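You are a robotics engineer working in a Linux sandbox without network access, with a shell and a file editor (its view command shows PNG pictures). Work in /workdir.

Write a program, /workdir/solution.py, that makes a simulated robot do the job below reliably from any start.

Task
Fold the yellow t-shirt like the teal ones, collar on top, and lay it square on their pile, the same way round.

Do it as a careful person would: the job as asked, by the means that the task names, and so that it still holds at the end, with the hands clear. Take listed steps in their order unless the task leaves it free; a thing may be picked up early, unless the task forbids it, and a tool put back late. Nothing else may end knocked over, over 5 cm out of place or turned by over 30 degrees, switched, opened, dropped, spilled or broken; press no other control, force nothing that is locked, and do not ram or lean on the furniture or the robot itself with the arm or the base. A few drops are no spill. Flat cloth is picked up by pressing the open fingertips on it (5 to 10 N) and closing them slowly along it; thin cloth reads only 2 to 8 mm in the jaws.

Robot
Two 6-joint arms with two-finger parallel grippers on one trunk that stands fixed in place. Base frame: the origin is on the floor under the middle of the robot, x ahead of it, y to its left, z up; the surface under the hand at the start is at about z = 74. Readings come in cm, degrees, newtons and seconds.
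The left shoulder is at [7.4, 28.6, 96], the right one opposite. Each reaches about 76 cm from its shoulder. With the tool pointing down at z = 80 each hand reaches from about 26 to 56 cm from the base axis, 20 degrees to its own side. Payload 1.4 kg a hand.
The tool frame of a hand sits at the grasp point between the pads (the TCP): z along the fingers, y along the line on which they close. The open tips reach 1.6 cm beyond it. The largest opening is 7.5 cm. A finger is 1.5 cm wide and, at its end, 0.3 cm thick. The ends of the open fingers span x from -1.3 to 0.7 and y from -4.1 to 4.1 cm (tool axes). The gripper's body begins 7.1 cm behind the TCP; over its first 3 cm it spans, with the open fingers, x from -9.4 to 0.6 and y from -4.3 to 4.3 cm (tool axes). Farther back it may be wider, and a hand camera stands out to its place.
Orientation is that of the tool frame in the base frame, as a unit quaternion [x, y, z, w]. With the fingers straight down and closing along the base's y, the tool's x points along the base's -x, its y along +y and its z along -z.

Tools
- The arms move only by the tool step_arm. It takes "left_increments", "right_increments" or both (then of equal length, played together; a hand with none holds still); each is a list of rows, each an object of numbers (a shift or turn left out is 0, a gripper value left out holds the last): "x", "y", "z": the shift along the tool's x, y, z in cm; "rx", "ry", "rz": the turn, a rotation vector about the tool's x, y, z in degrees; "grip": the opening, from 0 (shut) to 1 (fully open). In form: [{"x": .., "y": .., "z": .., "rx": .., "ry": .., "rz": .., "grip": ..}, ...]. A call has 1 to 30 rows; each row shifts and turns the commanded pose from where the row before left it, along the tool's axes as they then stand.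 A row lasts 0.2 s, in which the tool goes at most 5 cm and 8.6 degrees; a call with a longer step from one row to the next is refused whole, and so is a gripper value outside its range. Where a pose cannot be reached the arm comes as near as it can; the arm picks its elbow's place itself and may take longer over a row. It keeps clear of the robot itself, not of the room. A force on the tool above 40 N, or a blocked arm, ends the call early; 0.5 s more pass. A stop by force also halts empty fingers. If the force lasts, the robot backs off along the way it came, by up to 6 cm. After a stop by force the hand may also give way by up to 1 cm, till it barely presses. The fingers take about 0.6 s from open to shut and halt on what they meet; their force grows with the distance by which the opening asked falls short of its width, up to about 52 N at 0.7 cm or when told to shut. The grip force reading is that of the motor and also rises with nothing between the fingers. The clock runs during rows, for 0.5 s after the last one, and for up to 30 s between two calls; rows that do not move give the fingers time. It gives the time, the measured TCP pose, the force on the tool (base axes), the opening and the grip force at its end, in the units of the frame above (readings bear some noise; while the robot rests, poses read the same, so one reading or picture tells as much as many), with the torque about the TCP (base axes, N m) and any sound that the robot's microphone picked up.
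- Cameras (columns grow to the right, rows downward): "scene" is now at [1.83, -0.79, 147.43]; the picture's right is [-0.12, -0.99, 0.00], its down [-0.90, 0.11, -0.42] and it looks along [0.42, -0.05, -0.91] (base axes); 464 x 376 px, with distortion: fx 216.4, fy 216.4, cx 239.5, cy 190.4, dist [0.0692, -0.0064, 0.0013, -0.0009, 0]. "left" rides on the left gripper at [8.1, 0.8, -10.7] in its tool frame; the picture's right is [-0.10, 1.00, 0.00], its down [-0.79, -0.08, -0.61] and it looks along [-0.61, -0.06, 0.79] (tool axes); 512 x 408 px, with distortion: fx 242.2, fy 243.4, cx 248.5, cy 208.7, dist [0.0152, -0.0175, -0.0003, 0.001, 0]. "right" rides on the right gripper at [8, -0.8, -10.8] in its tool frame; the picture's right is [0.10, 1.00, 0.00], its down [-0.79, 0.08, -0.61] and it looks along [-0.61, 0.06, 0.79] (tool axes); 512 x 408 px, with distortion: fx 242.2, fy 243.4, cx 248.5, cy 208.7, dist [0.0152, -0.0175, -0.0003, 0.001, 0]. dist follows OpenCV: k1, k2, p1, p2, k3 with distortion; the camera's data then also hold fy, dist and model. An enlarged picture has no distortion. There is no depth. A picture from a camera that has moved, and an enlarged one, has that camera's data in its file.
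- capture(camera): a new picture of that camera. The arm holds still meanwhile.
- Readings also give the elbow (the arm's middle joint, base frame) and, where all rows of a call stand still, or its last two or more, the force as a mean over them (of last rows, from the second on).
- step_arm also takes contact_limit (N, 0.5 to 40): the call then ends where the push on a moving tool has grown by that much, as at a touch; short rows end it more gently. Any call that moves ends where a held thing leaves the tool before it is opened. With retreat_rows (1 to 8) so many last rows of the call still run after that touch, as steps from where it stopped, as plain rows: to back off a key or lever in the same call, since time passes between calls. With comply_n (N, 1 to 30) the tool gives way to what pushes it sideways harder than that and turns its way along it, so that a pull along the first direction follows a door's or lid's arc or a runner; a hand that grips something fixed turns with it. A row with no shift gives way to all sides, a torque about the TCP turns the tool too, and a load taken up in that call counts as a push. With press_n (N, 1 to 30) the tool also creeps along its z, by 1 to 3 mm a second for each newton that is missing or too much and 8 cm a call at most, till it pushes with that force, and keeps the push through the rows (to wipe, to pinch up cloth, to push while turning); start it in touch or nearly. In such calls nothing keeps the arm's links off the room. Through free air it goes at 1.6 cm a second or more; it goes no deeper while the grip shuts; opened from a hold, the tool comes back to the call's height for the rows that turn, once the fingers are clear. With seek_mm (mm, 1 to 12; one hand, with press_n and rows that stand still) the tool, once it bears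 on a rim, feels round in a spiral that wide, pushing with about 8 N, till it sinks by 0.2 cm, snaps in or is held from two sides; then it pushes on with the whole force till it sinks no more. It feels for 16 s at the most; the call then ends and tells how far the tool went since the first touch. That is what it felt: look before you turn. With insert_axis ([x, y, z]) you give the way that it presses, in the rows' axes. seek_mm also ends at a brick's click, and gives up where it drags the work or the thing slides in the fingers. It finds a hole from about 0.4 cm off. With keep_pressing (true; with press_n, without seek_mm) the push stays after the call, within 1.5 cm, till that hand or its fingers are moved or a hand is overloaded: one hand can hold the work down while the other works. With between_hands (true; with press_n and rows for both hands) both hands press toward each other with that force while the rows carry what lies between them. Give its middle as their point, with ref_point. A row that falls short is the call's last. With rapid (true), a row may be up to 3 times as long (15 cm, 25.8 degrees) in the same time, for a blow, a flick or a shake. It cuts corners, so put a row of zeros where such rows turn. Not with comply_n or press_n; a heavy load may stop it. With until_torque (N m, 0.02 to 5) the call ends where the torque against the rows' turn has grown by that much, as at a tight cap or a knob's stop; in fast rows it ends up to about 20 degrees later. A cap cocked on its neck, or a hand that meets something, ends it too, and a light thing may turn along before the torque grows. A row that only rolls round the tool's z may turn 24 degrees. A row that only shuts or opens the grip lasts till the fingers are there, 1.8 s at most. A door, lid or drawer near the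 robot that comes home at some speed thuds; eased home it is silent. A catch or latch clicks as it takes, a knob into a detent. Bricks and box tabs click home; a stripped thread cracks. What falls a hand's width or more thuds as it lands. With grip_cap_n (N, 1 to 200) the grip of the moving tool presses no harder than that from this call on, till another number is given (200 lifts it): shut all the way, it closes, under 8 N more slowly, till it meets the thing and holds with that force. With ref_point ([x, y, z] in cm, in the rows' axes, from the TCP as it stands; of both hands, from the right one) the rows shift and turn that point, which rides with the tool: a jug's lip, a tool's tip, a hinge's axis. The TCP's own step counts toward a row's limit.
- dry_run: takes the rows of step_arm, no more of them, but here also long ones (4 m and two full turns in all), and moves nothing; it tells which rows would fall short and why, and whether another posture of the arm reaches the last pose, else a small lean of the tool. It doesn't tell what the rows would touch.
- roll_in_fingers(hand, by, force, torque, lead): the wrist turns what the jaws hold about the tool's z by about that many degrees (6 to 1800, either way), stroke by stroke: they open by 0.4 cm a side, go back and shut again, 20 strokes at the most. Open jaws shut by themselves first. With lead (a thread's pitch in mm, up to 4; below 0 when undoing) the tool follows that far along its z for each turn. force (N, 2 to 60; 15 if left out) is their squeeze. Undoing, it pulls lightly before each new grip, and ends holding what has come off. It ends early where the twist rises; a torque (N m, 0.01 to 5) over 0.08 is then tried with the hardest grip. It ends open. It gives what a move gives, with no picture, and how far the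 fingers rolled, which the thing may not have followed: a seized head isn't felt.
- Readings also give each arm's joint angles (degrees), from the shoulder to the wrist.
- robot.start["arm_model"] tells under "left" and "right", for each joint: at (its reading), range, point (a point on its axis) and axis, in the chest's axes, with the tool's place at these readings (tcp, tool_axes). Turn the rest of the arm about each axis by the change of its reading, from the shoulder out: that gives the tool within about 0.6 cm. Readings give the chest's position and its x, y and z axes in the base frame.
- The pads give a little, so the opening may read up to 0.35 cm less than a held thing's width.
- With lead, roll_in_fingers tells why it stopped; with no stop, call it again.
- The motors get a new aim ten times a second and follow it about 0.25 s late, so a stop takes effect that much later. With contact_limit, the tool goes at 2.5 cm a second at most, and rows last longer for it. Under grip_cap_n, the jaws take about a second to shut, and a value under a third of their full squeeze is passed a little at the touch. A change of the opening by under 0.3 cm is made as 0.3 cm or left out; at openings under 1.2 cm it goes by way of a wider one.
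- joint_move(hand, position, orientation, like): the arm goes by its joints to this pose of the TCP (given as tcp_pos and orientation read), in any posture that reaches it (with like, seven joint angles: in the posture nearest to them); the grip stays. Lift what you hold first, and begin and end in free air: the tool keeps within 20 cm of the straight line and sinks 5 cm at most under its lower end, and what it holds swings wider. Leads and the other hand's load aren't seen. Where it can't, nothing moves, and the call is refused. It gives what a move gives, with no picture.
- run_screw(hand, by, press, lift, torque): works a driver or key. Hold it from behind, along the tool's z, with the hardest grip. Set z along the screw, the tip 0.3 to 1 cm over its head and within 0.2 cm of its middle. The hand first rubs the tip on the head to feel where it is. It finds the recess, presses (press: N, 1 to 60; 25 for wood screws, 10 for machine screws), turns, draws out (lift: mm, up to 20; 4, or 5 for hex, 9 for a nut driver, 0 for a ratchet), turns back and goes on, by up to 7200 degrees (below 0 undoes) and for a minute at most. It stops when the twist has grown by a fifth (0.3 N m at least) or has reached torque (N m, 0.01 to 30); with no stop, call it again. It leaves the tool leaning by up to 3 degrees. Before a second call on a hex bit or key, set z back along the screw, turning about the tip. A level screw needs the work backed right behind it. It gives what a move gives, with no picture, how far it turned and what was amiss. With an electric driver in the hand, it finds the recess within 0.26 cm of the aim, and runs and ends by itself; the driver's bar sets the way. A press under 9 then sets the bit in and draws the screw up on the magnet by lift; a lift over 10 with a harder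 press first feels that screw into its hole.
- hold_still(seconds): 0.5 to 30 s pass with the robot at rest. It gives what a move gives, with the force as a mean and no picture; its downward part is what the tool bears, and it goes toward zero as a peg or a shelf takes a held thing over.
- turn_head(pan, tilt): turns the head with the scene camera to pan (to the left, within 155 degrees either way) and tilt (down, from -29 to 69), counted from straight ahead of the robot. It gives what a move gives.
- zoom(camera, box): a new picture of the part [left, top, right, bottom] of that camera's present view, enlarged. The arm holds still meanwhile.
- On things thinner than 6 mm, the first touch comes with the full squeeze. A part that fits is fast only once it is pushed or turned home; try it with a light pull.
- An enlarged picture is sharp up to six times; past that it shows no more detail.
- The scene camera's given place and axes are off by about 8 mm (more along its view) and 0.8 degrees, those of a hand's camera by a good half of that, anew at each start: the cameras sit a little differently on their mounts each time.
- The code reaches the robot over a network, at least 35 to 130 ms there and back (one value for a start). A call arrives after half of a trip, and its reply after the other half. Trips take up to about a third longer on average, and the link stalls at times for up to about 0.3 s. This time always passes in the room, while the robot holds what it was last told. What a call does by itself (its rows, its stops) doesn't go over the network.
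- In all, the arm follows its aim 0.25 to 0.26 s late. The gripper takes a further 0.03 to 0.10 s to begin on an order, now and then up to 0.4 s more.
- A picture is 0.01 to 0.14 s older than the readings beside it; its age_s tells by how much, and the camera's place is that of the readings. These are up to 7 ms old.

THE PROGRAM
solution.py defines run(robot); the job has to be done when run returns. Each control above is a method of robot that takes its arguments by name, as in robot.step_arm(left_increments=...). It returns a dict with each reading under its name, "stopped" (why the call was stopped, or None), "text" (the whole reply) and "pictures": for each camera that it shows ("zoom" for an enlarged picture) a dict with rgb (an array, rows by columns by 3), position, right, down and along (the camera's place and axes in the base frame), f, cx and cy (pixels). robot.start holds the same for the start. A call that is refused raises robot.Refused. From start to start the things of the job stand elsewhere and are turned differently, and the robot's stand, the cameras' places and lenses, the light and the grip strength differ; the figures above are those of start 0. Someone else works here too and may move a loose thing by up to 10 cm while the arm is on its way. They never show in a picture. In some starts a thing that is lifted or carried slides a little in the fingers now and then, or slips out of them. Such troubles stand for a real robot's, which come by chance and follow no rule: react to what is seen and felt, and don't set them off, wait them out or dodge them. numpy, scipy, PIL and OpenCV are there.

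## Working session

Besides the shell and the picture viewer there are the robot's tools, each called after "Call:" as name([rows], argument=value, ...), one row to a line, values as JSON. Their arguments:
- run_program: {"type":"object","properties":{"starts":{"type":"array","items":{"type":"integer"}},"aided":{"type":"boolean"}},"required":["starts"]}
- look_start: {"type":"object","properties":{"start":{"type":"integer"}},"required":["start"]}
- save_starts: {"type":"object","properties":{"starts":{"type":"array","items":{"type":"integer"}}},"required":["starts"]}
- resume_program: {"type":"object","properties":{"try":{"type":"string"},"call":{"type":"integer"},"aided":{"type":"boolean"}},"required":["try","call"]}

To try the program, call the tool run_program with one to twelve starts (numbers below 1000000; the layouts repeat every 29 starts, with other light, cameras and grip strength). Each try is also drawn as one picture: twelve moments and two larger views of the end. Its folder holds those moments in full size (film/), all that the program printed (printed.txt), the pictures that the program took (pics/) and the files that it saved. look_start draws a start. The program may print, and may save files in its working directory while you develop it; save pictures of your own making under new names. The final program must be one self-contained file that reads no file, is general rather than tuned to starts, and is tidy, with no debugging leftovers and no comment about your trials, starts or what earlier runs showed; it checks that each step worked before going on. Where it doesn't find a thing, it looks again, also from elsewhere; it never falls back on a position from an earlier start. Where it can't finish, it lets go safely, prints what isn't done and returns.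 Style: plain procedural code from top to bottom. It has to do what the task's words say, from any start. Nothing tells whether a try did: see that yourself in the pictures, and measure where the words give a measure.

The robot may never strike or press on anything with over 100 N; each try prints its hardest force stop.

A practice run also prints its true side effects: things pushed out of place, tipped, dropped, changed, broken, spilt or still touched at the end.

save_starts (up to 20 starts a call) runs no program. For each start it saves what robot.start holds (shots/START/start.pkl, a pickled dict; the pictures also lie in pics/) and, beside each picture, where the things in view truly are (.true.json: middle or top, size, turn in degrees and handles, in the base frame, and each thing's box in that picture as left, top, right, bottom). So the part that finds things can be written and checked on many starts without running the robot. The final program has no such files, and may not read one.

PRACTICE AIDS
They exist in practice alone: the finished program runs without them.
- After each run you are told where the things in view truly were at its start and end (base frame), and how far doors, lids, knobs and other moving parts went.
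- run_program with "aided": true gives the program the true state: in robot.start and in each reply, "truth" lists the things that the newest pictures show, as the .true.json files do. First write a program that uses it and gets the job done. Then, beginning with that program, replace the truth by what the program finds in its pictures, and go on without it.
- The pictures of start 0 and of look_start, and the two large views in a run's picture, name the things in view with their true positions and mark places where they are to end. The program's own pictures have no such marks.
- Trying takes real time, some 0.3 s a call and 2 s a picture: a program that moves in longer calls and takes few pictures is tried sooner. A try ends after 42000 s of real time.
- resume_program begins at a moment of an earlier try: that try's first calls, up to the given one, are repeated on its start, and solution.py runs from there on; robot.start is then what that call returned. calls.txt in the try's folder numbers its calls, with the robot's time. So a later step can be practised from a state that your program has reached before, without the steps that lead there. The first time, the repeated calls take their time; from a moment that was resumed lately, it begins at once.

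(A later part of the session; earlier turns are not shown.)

```bash
cd /workdir && cat src/e_steps.py
```

```text
# -------------------------------------------------------------- side folds


def square_up(mask, frame, corners):
    """Slide the shirt to the middle, hem toward the robot; tells whether it had to be moved."""
    def goal():
        return clear_of_pile((ahead_of_robot(44), 0.0), corners - [20, 0], 5.5, 4)

    centre = place(frame, 20, 0)
    shift = goal()[0] - centre
    if abs(shift[0]) + abs(frame[1]) / 3 < 3 and abs(shift[1]) < 2.5:
        return False
    u, spots = 20 + 8 * shift[0] / max(np.linalg.norm(shift), 3), {}
    for hand in HANDS:
        v, yaw = min(12 * SIDE[hand], corners[:, 1].max() - 2.5), frame[1] - 15 * SIDE[hand]
        spots[hand] = place(frame, u, v, 0.2), tool(yaw, 15, yaw)
    press_on(mask, spots, 3.0, 6)
    slide(HANDS, (centre, frame[1]), goal())
    return True


def take_sleeve_across(hand, mask, frame):
    """Take a cuff across the back, which folds that whole side over with it.

    The cuff rises toward the hem, which lifts the hem's corner, and then pulls that corner over."""
    side, inside = SIDE[hand], local(frame, cells(mask)) * [1, SIDE[hand]]

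    def pose(u, v, height, yaw, lean, toward):
        return place(frame, u, side * v, height), tool(frame[1] + side * yaw, lean, frame[1] + side * toward)

    other, own = extent(inside, 1, 26, 30)
    second = other > -11.5
    fold = HALF_WIDTH + second * 0.6 * (other + HALF_WIDTH)
    flare = second * np.clip(other - extent(inside, 1, 1, 5)[0] + 0.3, -1, 1)
    point, axes = pose(28, 22.5, 0.2, 32, 6, 32) if own > 21 else pose(27, own, 0.2, 5, 6, 5)
    inward = -side * axes[:, 1]
    edge = edge_near(mask, point, inward)
    pinch(mask, {hand: (edge, inward, axes)}, 3.2, 2.3)

    u, v = local(frame, edge + 2.3 * inward) * [1, side]
    goal = on_readings({hand: pose(u + 0.7 + 0.6 * flare, 2 * fold + 2.2 - v, 2.7, 19, 32, -8)})
    (start, first), (end, last), path = state["aim"][hand], goal[hand], []
    for t in fractions(14):
        across, arch = 0.35 * t + 0.65 * (1 - np.cos(np.pi * t)) / 2, 0.41 * np.linalg.norm(end - start)
        tip = start + (end - start) * [across, across, t**3] + arch * np.sin(np.pi * t) * UP
        tip += np.interp(t, [0, 0.15, 0.45, 0.78, 1], [0, -1.5, -2.2, 0.3, 0]) * unit(frame[1])
        path.append(within_reach(hand, tip, blend(first, last, t)))
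    carry({hand: path})
    truth()  #DBG
    stroke_off(goal, unit(frame[1] - 90 * side), 2.3, ((0, 0), (0.3, 0), (1.1, -0.3), (2.2, -0.5), (3.2, -0.4), (3.8, 1), (3.8, 4), (3, 7)))


def fold_side(hand):
    mask = find("yellow")
    before, after = (outline(SPREAD, *[HALF_WIDTH] * (HANDS.index(hand) + done)) for done in (0, 1))
    frame, seen, excess = fit_outline(mask, after, (-15, 15))
    note("   after seen %.2f excess %.1f" % (seen, excess)); truth()  #DBG
    if seen > 0.45 and excess < 2.5:
        note("   widths", [extent(local(frame, cells(mask)), 1, u - 1, u + 1).round(1) for u in (3, 12, 20, 34)])  #DBG
        return True
    frame, seen, excess = fit_outline(mask, before, range(-90, 91, 45))
    if seen < 0.5 or excess > 4:
        raise Trouble("the shirt does not lie flat")
    frame = fit_outline(mask, outline(SPREAD), [frame[1]], frame[0])[0]
    note("   before", frame[0].round(1), "%.1f seen %.2f excess %.1f" % (frame[1], seen, excess))  #DBG
    if not square_up(mask, frame, before):
        take_sleeve_across(hand, mask, frame)
    park()
    return False


# --------------------------------------------------------------- cross fold


def turn_round(mask):
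    """Turn the strip a quarter turn further toward collar first; tells whether it had to be moved."""
    strip = outline(SPREAD, HALF_WIDTH, HALF_WIDTH)
    frame, seen, excess = fit_outline(mask, strip, state["heading"] + np.array([-40, 0, 40]))
    note("   strip", frame[0].round(1), "%.1f seen %.2f excess %.1f" % (frame[1], seen, excess)); truth()  #DBG
    if seen < 0.4 or excess > 6:
        raise Trouble("the folded sides have come undone")
    centre, heading = place(frame, 19.5, 0), frame[1]
    first = heading > -58
    goal = clear_of_pile((ahead_of_robot(44), -90.0) if first else (ahead_of_robot(46), -180.0), [(0, 0)], 24, 7)
    if abs(heading + 180) < 12 and np.linalg.norm(goal[0] - centre) < 4:
        return False
    v, yaws = (5.7, (0, 90)) if first else (-5.7, (90, 180))
    spots = {hand: (place((centre, heading), -7.5 * SIDE[hand], v * SIDE[hand], 0.2), tool(yaw, 15, yaw))
             for hand, yaw in zip(HANDS, max(heading, -180) + np.array(yaws))}
    press_on(mask, spots, 1.5, 5, height=0.5)
    state["heading"] = (heading + goal[1]) / 2
    slide(HANDS, (centre, heading), goal)
    return True


def lay_collar_on_hem(mask):
    """Take the strip by its shoulders, draw it toward the robot and lay the collar on the hem."""
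    frame, length, width = square_frame(mask, 0)
    note("   half", frame[0].round(1), "%.1f length %.1f width %.1f" % (frame[1], length, width)); truth()  #DBG
    heading, inside, grips = frame[1], local(frame, cells(mask)), {}

    def axes(hand, lean, apart):
        # The closer the fingertips, the further the wrists lean away from each other.
        yaw, apart = heading - 90 * SIDE[hand], apart - (state["offset"]["left"] - state["offset"]["right"])[1]
        return leaning(lean, heading + 180) @ tool(yaw, np.interp(apart, [10, 14], [31, 20.5]), yaw)

    def stop(u, v, height, lean):
        apart = across["left"] - across["right"]
        return on_readings({hand: (place(frame, u, v + across[hand], height), axes(hand, lean, apart)) for hand in HANDS})

    shoulders = extent(inside, 1, 3, 6)
    span = max(np.ptp(shoulders) - 3.9, 12)
    for hand in HANDS:
        v = shoulders.mean() + span / 2 * SIDE[hand]
        u = extent(inside, 0, v, v + 0.8 * SIDE[hand])[0]
        grips[hand] = place(frame, u, v, 0.2), unit(heading), axes(hand, -7, span)
    pinch(mask, grips, 4.4, 3.3, height=0.5)
    across = {hand: local(frame, tip_on_map(hand))[1] + 0.8 * SIDE[hand] for hand in HANDS}
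    back = (ahead_of_robot(20.5) - frame[0])[0]
    carry(route([stop(3, 0, 4, 0), stop(0, 0, 12, -8), stop(back, 0, 15.5, -20)], step=3))

    lying = local(frame, cells(footprint(zoom_on(place(frame, 15, 0), 20), "yellow", [0.6])))
    hem = extent(lying, 0, -6, 6)[1]
    aside = np.clip(extent(lying, 1, hem - 5, hem - 1.5).mean() - shoulders.mean() + 0.5, -3, 3)
    note("   hem %.1f aside %.1f" % (hem, aside), extent(lying, 1, hem - 5, hem - 1.5), shoulders); truth(); cap(*HANDS)  #DBG
    end = stop(hem - 1.3, aside, 2.8, 32)
    # The way is low enough that the sleeves cannot swing open, and high enough not to drag the lower half.
    way = (22, 14, -5), (16, 10.3, 12), (6.5, 10.3, 25), (2.9, 7, 30)
    carry(route([*(stop(hem - short, aside * min(1, 6 / short), height, lean) for short, height, lean in way), end], step=3.5))
    zoom_on(place(frame, 12, 0), 16); cap(*HANDS)  #DBG
    stroke_off(end, unit(heading), 2.5, ((0.1, 0), (0.3, 0), (1, -0.1), (2, -0.3), (3, -0.3), (3.5, 1.2), (3.5, 4), (2.5, 7)))


def fold_in_half():
    mask = find("yellow")
    if max(cv2.minAreaRect(cells(mask).astype("f4"))[1]) < FOLDED_LENGTH + 4:
        return True
    if not turn_round(mask):
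        lay_collar_on_hem(mask)
    park()
    return False


# ------------------------------------------------------------ onto the pile

# Where the hand halts to look: how far to the left of the pile's middle and how high, the
# height of the shirt's trailing edge there, and the twist for each degree that this is turned.
HALTS = (12, 8.5, 1.2, 1.3), (4, 10.5, 2.0, 1.0), (-2.7, 11, 4.5, 1.2)


def find_packet(floor):
    """Footprint and frame of the folded shirt, whose outline is learnt when it is first seen."""
    mask = find("yellow", (floor + 0.5, floor + 1.5))
    if "packet" not in state:
        frame, length, width = square_frame(mask, 0)
        note("   packet length %.1f width %.1f" % (length, width))  #DBG
        rim = cv2.convexHull(local(frame, cells(mask)).astype("f4"))[:, 0]
        state.update(packet=rim - [length / 2, 0], heading=frame[1])
    frame, seen, excess = fit_outline(mask, state["packet"], state["heading"] + np.array([-15, 15]))
    note("   packet", frame[0].round(1), "%.1f seen %.2f excess %.1f" % (frame[1], seen, excess)); truth()  #DBG
    if seen < 0.4 or excess > 3.5:
        raise Trouble("the folded shirt has lost its shape")
    state["heading"] = frame[1]
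    return mask, frame


def line_up(mask, frame, target):
    """Slide the folded shirt to the left of the pile, in line with it; tells whether it had to be moved."""
    u, v = local(target, frame[0])
    slack = 1 + 0.7 * state["slides"]
    if abs(u) < 1.3 * slack and 23 < v < 28 and abs(frame[1] - target[1]) < 6 * slack:
        return False
    goal = place(target, 0, 25), target[1]
    yaw = heading_of(goal[0] - SHOULDER["right"]) + frame[1] - goal[1]
    lean = np.interp(frame[0][0], [24, 32, 44, 60], [-18, 0, 0, 25])
    press_on(mask, {"right": (place(frame, -0.3, 0, 0.9), tool(yaw, lean, yaw))}, FULL_OPENING, 4, height=1.0)
    state["heading"] = (frame[1] + goal[1]) / 2
    slide(["right"], frame, goal, 6 if state["slides"] else 3)
    state["slides"] += 1
    return True


def trailing_edge(target, height):
    """How far to the left of the pile's middle the drawn shirt's left edge lies, and its turn."""
    points = local(target, cells(footprint(zoom_on(place(target, 0, 8), 22), "yellow", [height])))
    left = extent(points, 1, -12, 12)[1]
    near, far = extent(points, 0, left - 7, left)
    along = np.linspace(near + 2.5, far - 4, 10)
    slope, middle = np.polyfit(along, [extent(points, 1, u - 0.5, u + 0.5)[1] for u in along], 1)
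    note("   trailing v %.1f turn %.1f near %.1f far %.1f" % (middle, np.degrees(np.arctan(slope)), near, far)); truth()  #DBG
    return middle, np.degrees(np.arctan(slope))


def draw_onto_pile(mask, frame, floor):
    """Draw the folded shirt by the middle of its right edge up onto the pile; a twist of the hand steers it."""
    target, twist = state["target"], 0.0
    pitch = np.clip(2 * (target[0][0] - 35), -15, 20)
    along = np.interp(pitch, [-12, 20], [-0.4, 1.6])

    def axes(heading, lean):
        return leaning(lean, heading + 90) @ tool(heading, pitch, heading)

    def stop(u, v, height, lean):
        tip = place(target, u, v, height) - state["offset"]["right"]
        poses = [(tip, axes(target[1] + twist, angle)) for angle in range(lean, -40, -1)]
        return {"right": next((pose for pose in poses if in_reach("right", pose)), poses[-1])}

    inward = unit(frame[1] + 90)
    edge = edge_near(mask, place(frame, 0.9 + 0.03 * pitch, -HALF_WIDTH, floor + 0.2), inward)
    pinch(mask, {"right": (edge, inward, axes(frame[1], 12))}, 4.6, 3.6, height=floor + 1)
    if not floor and was_moved(zoom_on(target[0], 22), "teal", state["pile"], 2.5):
        raise Trouble("the pile was moved")

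    u, v = local(target, tip_on_map("right"))
    stops, state["drawn"] = [stop(u, v - 2, floor + 3, 25)], True
    for v, height, edge_height, gain in [halt for halt in HALTS if halt[0] < v + 3]:
        carry(route([*stops, stop(along, v, height, 30)], step=2.3))
        left, skew = trailing_edge(target, edge_height)
        stops, twist = [], np.clip(twist - gain * skew, -30, 30)

    v = -7.5 - np.clip((left - 11.2) / 2, -1, 1.5)
    note("   twist %.1f v %.1f" % (twist, v)); cap("right")  #DBG
    end = stop(along, v, PILE_HEIGHT + 2.3, 0)
    carry(route([stop(along, v + 1.6, 10, 22), end], step=1.5))
    zoom_on(target[0], 18); cap("right"); truth()  #DBG
    stroke_off(end, unit(target[1] + twist - 90), 4.6, ((0.8, 0), (1.8, 0), (2.3, 0.1), (2.8, 0.6), (3.2, 2), (3.2, 5), (2, 8)))
    play(route([{'right': within_reach('right', place(target, -5, 0, 23), tool(0))}], 7.5)); state['robot'].zoom(camera='right', box=[70, 0, 430, 290])  #DBG


def lay_on_pile():
    if state["drawn"]:
        park(right=state["clear"])
        mask, frame = find_packet(PILE_HEIGHT)
        (u, v), skew = local(state["target"], frame[0]), frame[1] - state["target"][1]
        note("   laid %.1f %.1f %.1f" % (u, v, skew), square_frame(mask, frame[1])[1:])  #DBG
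        # The top of the pile gives way to the right as the shirt is drawn over it.
        if v < 1.5:
            if abs(u) > 2.5 or v < -4 or abs(skew) > 15:
                raise Trouble("the shirt does not lie square on the pile")
            return True
        if v < 13:
            draw_onto_pile(mask, frame, PILE_HEIGHT)
            return False
    state.update(target=find_pile(), drawn=False)
    park(right=CLEAR_SPOTS[0])
    mask, frame = find_packet(0)
    if not line_up(mask, frame, state["target"]):
        draw_onto_pile(mask, frame, 0)
    return False


# --------------------------------------------------------------------- job


def look_round():
    """Find the pile and the shirt, and set the map's scale by the span of the sleeves."""
    find_pile()
    park()
    mask = find("yellow")
    frame, seen, _ = fit_outline(mask, outline(SPREAD), range(-90, 91, 45))
    shortfall = SLEEVE_SPAN / np.ptp(extent(local(frame, cells(mask)), 1, 29, 31)) - 1
    note("   shortfall %.3f seen %.2f" % (shortfall, seen))  #DBG
    if seen > 0.6 and abs(shortfall) < 0.06:
        state["head_error"] = shortfall * (state["scene"]["position"][2] - TABLE)
    return True


def let_go():
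    """Open the fingers and take the hands away."""
    for _ in range(3):
        state["reading"] = state["robot"].hold_still(seconds=0.5)
        state["aim"] = {hand: measured(hand) for hand in HANDS}
        try:
            play(route([shifted(aims(), 0.8 * UP)], 3.5, step=0.3))
            park()
            return
        except (Trouble, state["robot"].Refused) as trouble:
            print(f"While letting go: {trouble}")


# Each step looks first. It returns True if it sees its work done, and else does the next part of it.
STEPS = (
    ("finding the shirts", look_round),
    ("folding the left side", fold_side, "left"),
    ("folding the right side", fold_side, "right"),
    ("folding it in half", fold_in_half),
    ("laying it on the pile", lay_on_pile),
)


def run(robot):
    state.update(robot=robot, heading=0.0, head_error=0.0, clear=CLEAR_SPOTS[0], slides=0, drawn=False)
    state.update(mounts={hand: [] for hand in HANDS}, offset={hand: np.zeros(3) for hand in HANDS})
    state["reading"] = robot.turn_head(pan=-15, tilt=65)
    state["aim"] = {hand: measured(hand) for hand in HANDS}
    for number, (name, step, *arguments) in enumerate(STEPS):
        if skipped(number): continue  #DBG
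        for _ in range(10):
            try:
                checkpoint(number)  #DBG
                if step(*arguments):
                    break
            except (Trouble, robot.Refused) as trouble:
                print(f"While {name}: {trouble}")
                note("TROUBLE", name, trouble); cap("scene", *HANDS)  #DBG
                let_go()
        else:
            print("Not done:", ", ".join(name for name, *_ in STEPS[number:]))
            return
```

```bash
cd /workdir && python3 dev/hv.py $(ls runs|grep ^041) && cp pics/a.png pics/hv041.png; python3 dev/m.py 041_start159:28.7,-56.6,-84 041_start184:26.2,-51.4,-89 041_start172:41.5,-46,-52 041_start187:38.9,-49.1,-60 041_start170:45.3,-42.3,-75 041_start166:28.8,-53.2,-87 041_start175:41.9,-43,-101 041_start181:34.3,-35.5,-84 041_start164:39.5,-51.6,-77 041_start161:43.8,-34.1,-126; cp pics/a.png pics/m041.png; cat dev/m.py dev/hv.py dev/end.py
```

```text
041_start159 cam [-0.2 -0.2  0.1 -0.4  0.1  0.1] 
   outer u -8.6..9.4 (18.1) v -9.9..9.9 (19.8) | median u -5.4..8.5 (13.9) v -9.1..9.8 (18.9) | turn 0 fill 0.70
041_start184 cam [ 0.3 -0.2 -0.7  0.2 -0.3  0.8] 
   outer u -7.9..10.1 (18.1) v -10.7..9.3 (20.0) | median u -6.0..9.3 (15.3) v -10.3..8.9 (19.2) | turn 3 fill 0.76
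041_start172 cam [-0.1  0.2 -0.3 -0.3 -0.2 -0.2] 
   outer u -10.3..9.4 (19.7) v -10.5..10.1 (20.6) | median u -10.1..8.6 (18.7) v -10.3..10.0 (20.3) | turn -0 fill 0.91
041_start187 cam [ 0.1  0.5 -0.1  0.2  0.1 -0.4] 
   outer u -10.1..9.6 (19.7) v -12.2..9.0 (21.2) | median u -9.9..8.9 (18.8) v -11.9..8.8 (20.7) | turn -2 fill 0.87
041_start170 cam [ 0.1 -0.3  0.1 -0.1 -0.8 -0.7] 
   outer u -9.1..10.1 (19.2) v -10.5..9.4 (19.9) | median u -8.5..9.2 (17.7) v -10.3..9.2 (19.6) | turn 3 fill 0.87
041_start166 cam [ 0.9  0.3 -0.9 -0.2 -0.4  0.6] 
   outer u -8.9..10.1 (19.0) v -11.4..9.4 (20.8) | median u -7.0..9.4 (16.4) v -11.0..9.3 (20.3) | turn -2 fill 0.79
041_start175 cam [-0.4  0.4  0.8 -0.2  0.1 -0.5] 
   outer u -9.6..9.4 (19.0) v -7.0..13.0 (20.0) | median u -8.7..8.4 (17.2) v -6.8..12.8 (19.6) | turn -1 fill 0.84
041_start181 cam [ 0.5  0.5  0.8 -0.2 -0.3 -0.7] 
   outer u -9.8..9.6 (19.4) v -9.8..9.6 (19.3) | median u -9.2..8.8 (18.0) v -9.4..9.5 (18.9) | turn 0 fill 0.88
041_start164 cam [ 0.1 -0.9  0.1 -0.7 -0.  -0.9] 
   outer u -10.6..9.2 (19.8) v -10.4..9.1 (19.5) | median u -10.6..8.4 (19.0) v -9.9..9.1 (19.0) | turn 2 fill 0.89
041_start161 cam [ 0.3  0.4  0.8 -0.3 -0.  -0.6] 
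   outer u -8.6..10.4 (19.0) v -8.5..9.9 (18.4) | median u -8.4..9.6 (18.1) v -7.9..9.7 (17.6) | turn -1 fill 0.90
# measure the end: m.py run:x,y,yaw (true top teal at the end) ...
exec(open('/workdir/dev/h.py').read())
def fixed(pic,e):
    R=turn(e[3:]); return {**pic,'position':pic['position']+e[:3],**{k:R@pic[k] for k in ('right','down','along')}}
def rim(pic,col):
    m=colours(pic); lab,n=ndimage.label(ndimage.binary_opening(m[col],iterations=2)); c=ndimage.binary_fill_holes(lab==1+np.argmax(np.bincount(lab.ravel())[1:]))
    ok=ndimage.binary_dilation(ndimage.binary_opening(m['pale']|(m['teal'] if col=='yellow' else False),iterations=2),iterations=5)
    return np.argwhere(c&~ndimage.binary_erosion(c,border_value=1)&ok)[:,::-1].astype(float),c
def calibrate(d):
    s=int(d.split('start')[-1])%29; tj=json.load(open(f'shots/{s}/pics/000_scene.true.json')); tj=tj if isinstance(tj,list) else tj.get('things',tj)
    if sum('size' in t for t in tj)<2:
        for s2 in (s,s+29,s+58):
            for c in ('scene','right'):
                f=f'shots/{s2}/pics/000_{c}.true.json'
                if os.path.exists(f):
                    t2=json.load(open(f)); t2=t2 if isinstance(t2,list) else t2.get('things',t2)
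                    if sum('size' in t for t in t2)==2: tj=[t for t in tj if 'size' not in t]+[t for t in t2 if 'size' in t]
    fr=shot(s)[1]; zs=[load(p) for p in sorted(glob.glob(d+'/pics/*zoom.png'))[:5]]
    mid=lambda p,c: colours(p)[c][p['rgb'].shape[0]//2,p['rgb'].shape[1]//2]
    py=[p for p in zs if mid(p,'yellow')][0]; pt=max([p for p in zs if mid(p,'teal')],key=lambda p: colours(p)['teal'].sum()/p['f']**2)
    sets=[(py,rim(py,'yellow')[0][::8],[np.array([place(fr,u,v,.2) for u,v in outline(SPREAD)])]),
          (pt,rim(pt,'teal')[0][::8],[np.array([place((t['centre'],t['yaw']+90),u,v,t['centre'][2]-74+h) for u,v in outline(FOLDED)*1.035+[.15,0]]) for t in tj if 'size' in t for h in (-.5,.4)])]
    def res(e):
        r=[]
        for pic,px,polys in sets:
            P=[project(fixed(pic,e),q).astype('f4') for q in polys]; k=85/pic['f']
            r+=[max(cv2.pointPolygonTest(q,tuple(x),True) for q in P)*k/.3 for x in px]
        r=np.array(r); return np.r_[.5*np.sign(r)*np.sqrt(np.log1p((r/S)**2))*S,e/[.8,.8,1.6,.8,.8,.8]]
    e=np.zeros(6)
    for S in (8,2,1): e=optimize.least_squares(lambda x:res(x-1),e+1,diff_step=2e-2,max_nfev=15).x-1
    return e
if __name__=='__main__':
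  ims=[]
  for a in sys.argv[1:]:
    a=a.split(':'); d=sorted(glob.glob('runs/*'+a[0]))[-1]; x,y,w=map(float,a[1].split(',')); fr=(np.array([x,y,74]),w+90)
    e=calibrate(sorted(glob.glob('runs/*'+a[2]))[-1] if len(a)>2 else d); pic=fixed(load(sorted(glob.glob(d+'/pics/*zoom.png'))[-1]),e)
    s=16; U,V=np.meshgrid(15-np.arange(30*s)/s,15-np.arange(30*s)/s,indexing='ij')
    def view(z,img):
        uv=project(pic,fr[0]+U[...,None]*unit(fr[1])+V[...,None]*unit(fr[1]+90)+z*UP).astype('f4'); return cv2.remap(img,uv[...,0],uv[...,1],cv2.INTER_LINEAR)
    c=rim(pic,'yellow')[1].astype('f4'); m=(view(4.7,c)>.5)&(view(5.5,c)>.5); im=view(5.2,pic['rgb'])
    u,v=U[m],V[m]; ul,vl=np.percentile(u,[.1,99.9]),np.percentile(v,[.1,99.9])
    rows=[(V[i][m[i]].min(),V[i][m[i]].max()) for i in range(len(m)) if m[i].sum()>8*s]; cols=[(U[:,j][m[:,j]].min(),U[:,j][m[:,j]].max()) for j in range(len(m)) if m[:,j].sum()>8*s]
    vm,um=np.median(rows,0),np.median(cols,0); r=cv2.minAreaRect(np.c_[u,v].astype('f4')); ang=(r[2]+45)%90-45
    print(d[5:],'cam',e.round(1),'\n   outer u %.1f..%.1f (%.1f) v %.1f..%.1f (%.1f) | median u %.1f..%.1f (%.1f) v %.1f..%.1f (%.1f) | turn %.0f fill %.2f'%(*ul,np.ptp(ul),*vl,np.ptp(vl),*um,np.ptp(um),*vm,np.ptp(vm),ang,m.sum()/s/s/np.prod(r[1])))
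    cv2.rectangle(im,(int(6*s),int(5.05*s)),(int(24*s),int(24.95*s)),(0,0,255),1); im[m&~ndimage.binary_erosion(m)]=(255,0,0)
    cv2.putText(im,d[5:],(2,12),0,.45,(255,0,0)); ims.append(im)
  n=min(4,len(ims))
  while len(ims)%n: ims.append(ims[0]*0)
  cv2.imwrite('pics/a.png',np.vstack([np.hstack(ims[i:i+n]) for i in range(0,len(ims),n)])[...,::-1])
# hand camera's top view at the end, in the pile's frame
exec(open('/workdir/dev/h.py').read())
import re
ims=[]
for a in sys.argv[1:]:
    d=sorted(glob.glob('runs/*'+a))[-1]
    m=re.findall(r'pile \[ *(\S+) +(\S+) +\S+ *\] (\S+)',open(d+'/log.txt').read())[-1]; fr=(np.array([float(m[0]),float(m[1]),74]),float(m[2]))
    pic=[p for p in map(load,sorted(glob.glob(d+'/pics/*zoom.png'))[-12:]) if p['position'][2]<130][-1]
    s=16; U,V=np.meshgrid(15-np.arange(30*s)/s,15-np.arange(30*s)/s,indexing='ij'); o=np.zeros(2)
    for _ in range(2):
        uv=project(pic,fr[0]+(U+o[0])[...,None]*unit(fr[1])+(V+o[1])[...,None]*unit(fr[1]+90)+5.3*UP).astype('f4'); im=cv2.remap(pic['rgb'],uv[...,0],uv[...,1],cv2.INTER_LINEAR)
        k=largest(cv2.remap(colours(pic)['yellow'].astype('f4'),uv[...,0],uv[...,1],cv2.INTER_LINEAR)>.5); o+=[U[k].mean(),V[k].mean()]
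    r=cv2.minAreaRect(np.argwhere(k)[:,::-1].astype('f4')); cv2.polylines(im,[cv2.boxPoints(r).astype('i4')],True,(0,0,255)); w,h=np.array(r[1])/s
    if abs((r[2]+90)%180-90)>45: w,h=h,w
    cv2.putText(im,d[5:]+' %.1f wide %.1f long fill %.2f'%(w,h,k.sum()/np.prod(r[1])),(2,14),0,.5,(255,0,0)); ims.append(im)
n=min(4,len(ims))
while len(ims)%n: ims.append(ims[0]*0)
cv2.imwrite('pics/a.png',np.vstack([np.hstack(ims[i:i+n]) for i in range(0,len(ims),n)])[...,::-1])
# end views: hand camera, head camera, side view
import cv2,numpy as np,glob,sys
rows=[]
for a in sys.argv[1:]:
    d=sorted(glob.glob('runs/*'+a))[-1]
    fs=sorted(glob.glob(d+'/pics/*zoom.png'))[-2:]
    ims=[]
    for f in fs:
        im=cv2.imread(f); s=min(480/im.shape[1],400/im.shape[0]); im=cv2.resize(im,None,fx=s,fy=s,interpolation=cv2.INTER_AREA)
        c=np.zeros((400,480,3),'u1'); c[:im.shape[0],:im.shape[1]]=im[:400,:480]; cv2.putText(c,d[5:],(2,14),0,.5,(0,0,255)); ims.append(c)
    rows.append(np.hstack(ims))
while len(rows)%2: rows.append(rows[0]*0)
cv2.imwrite('pics/a.png',np.vstack([np.hstack(rows[i:i+2]) for i in range(0,len(rows),2)]))
```

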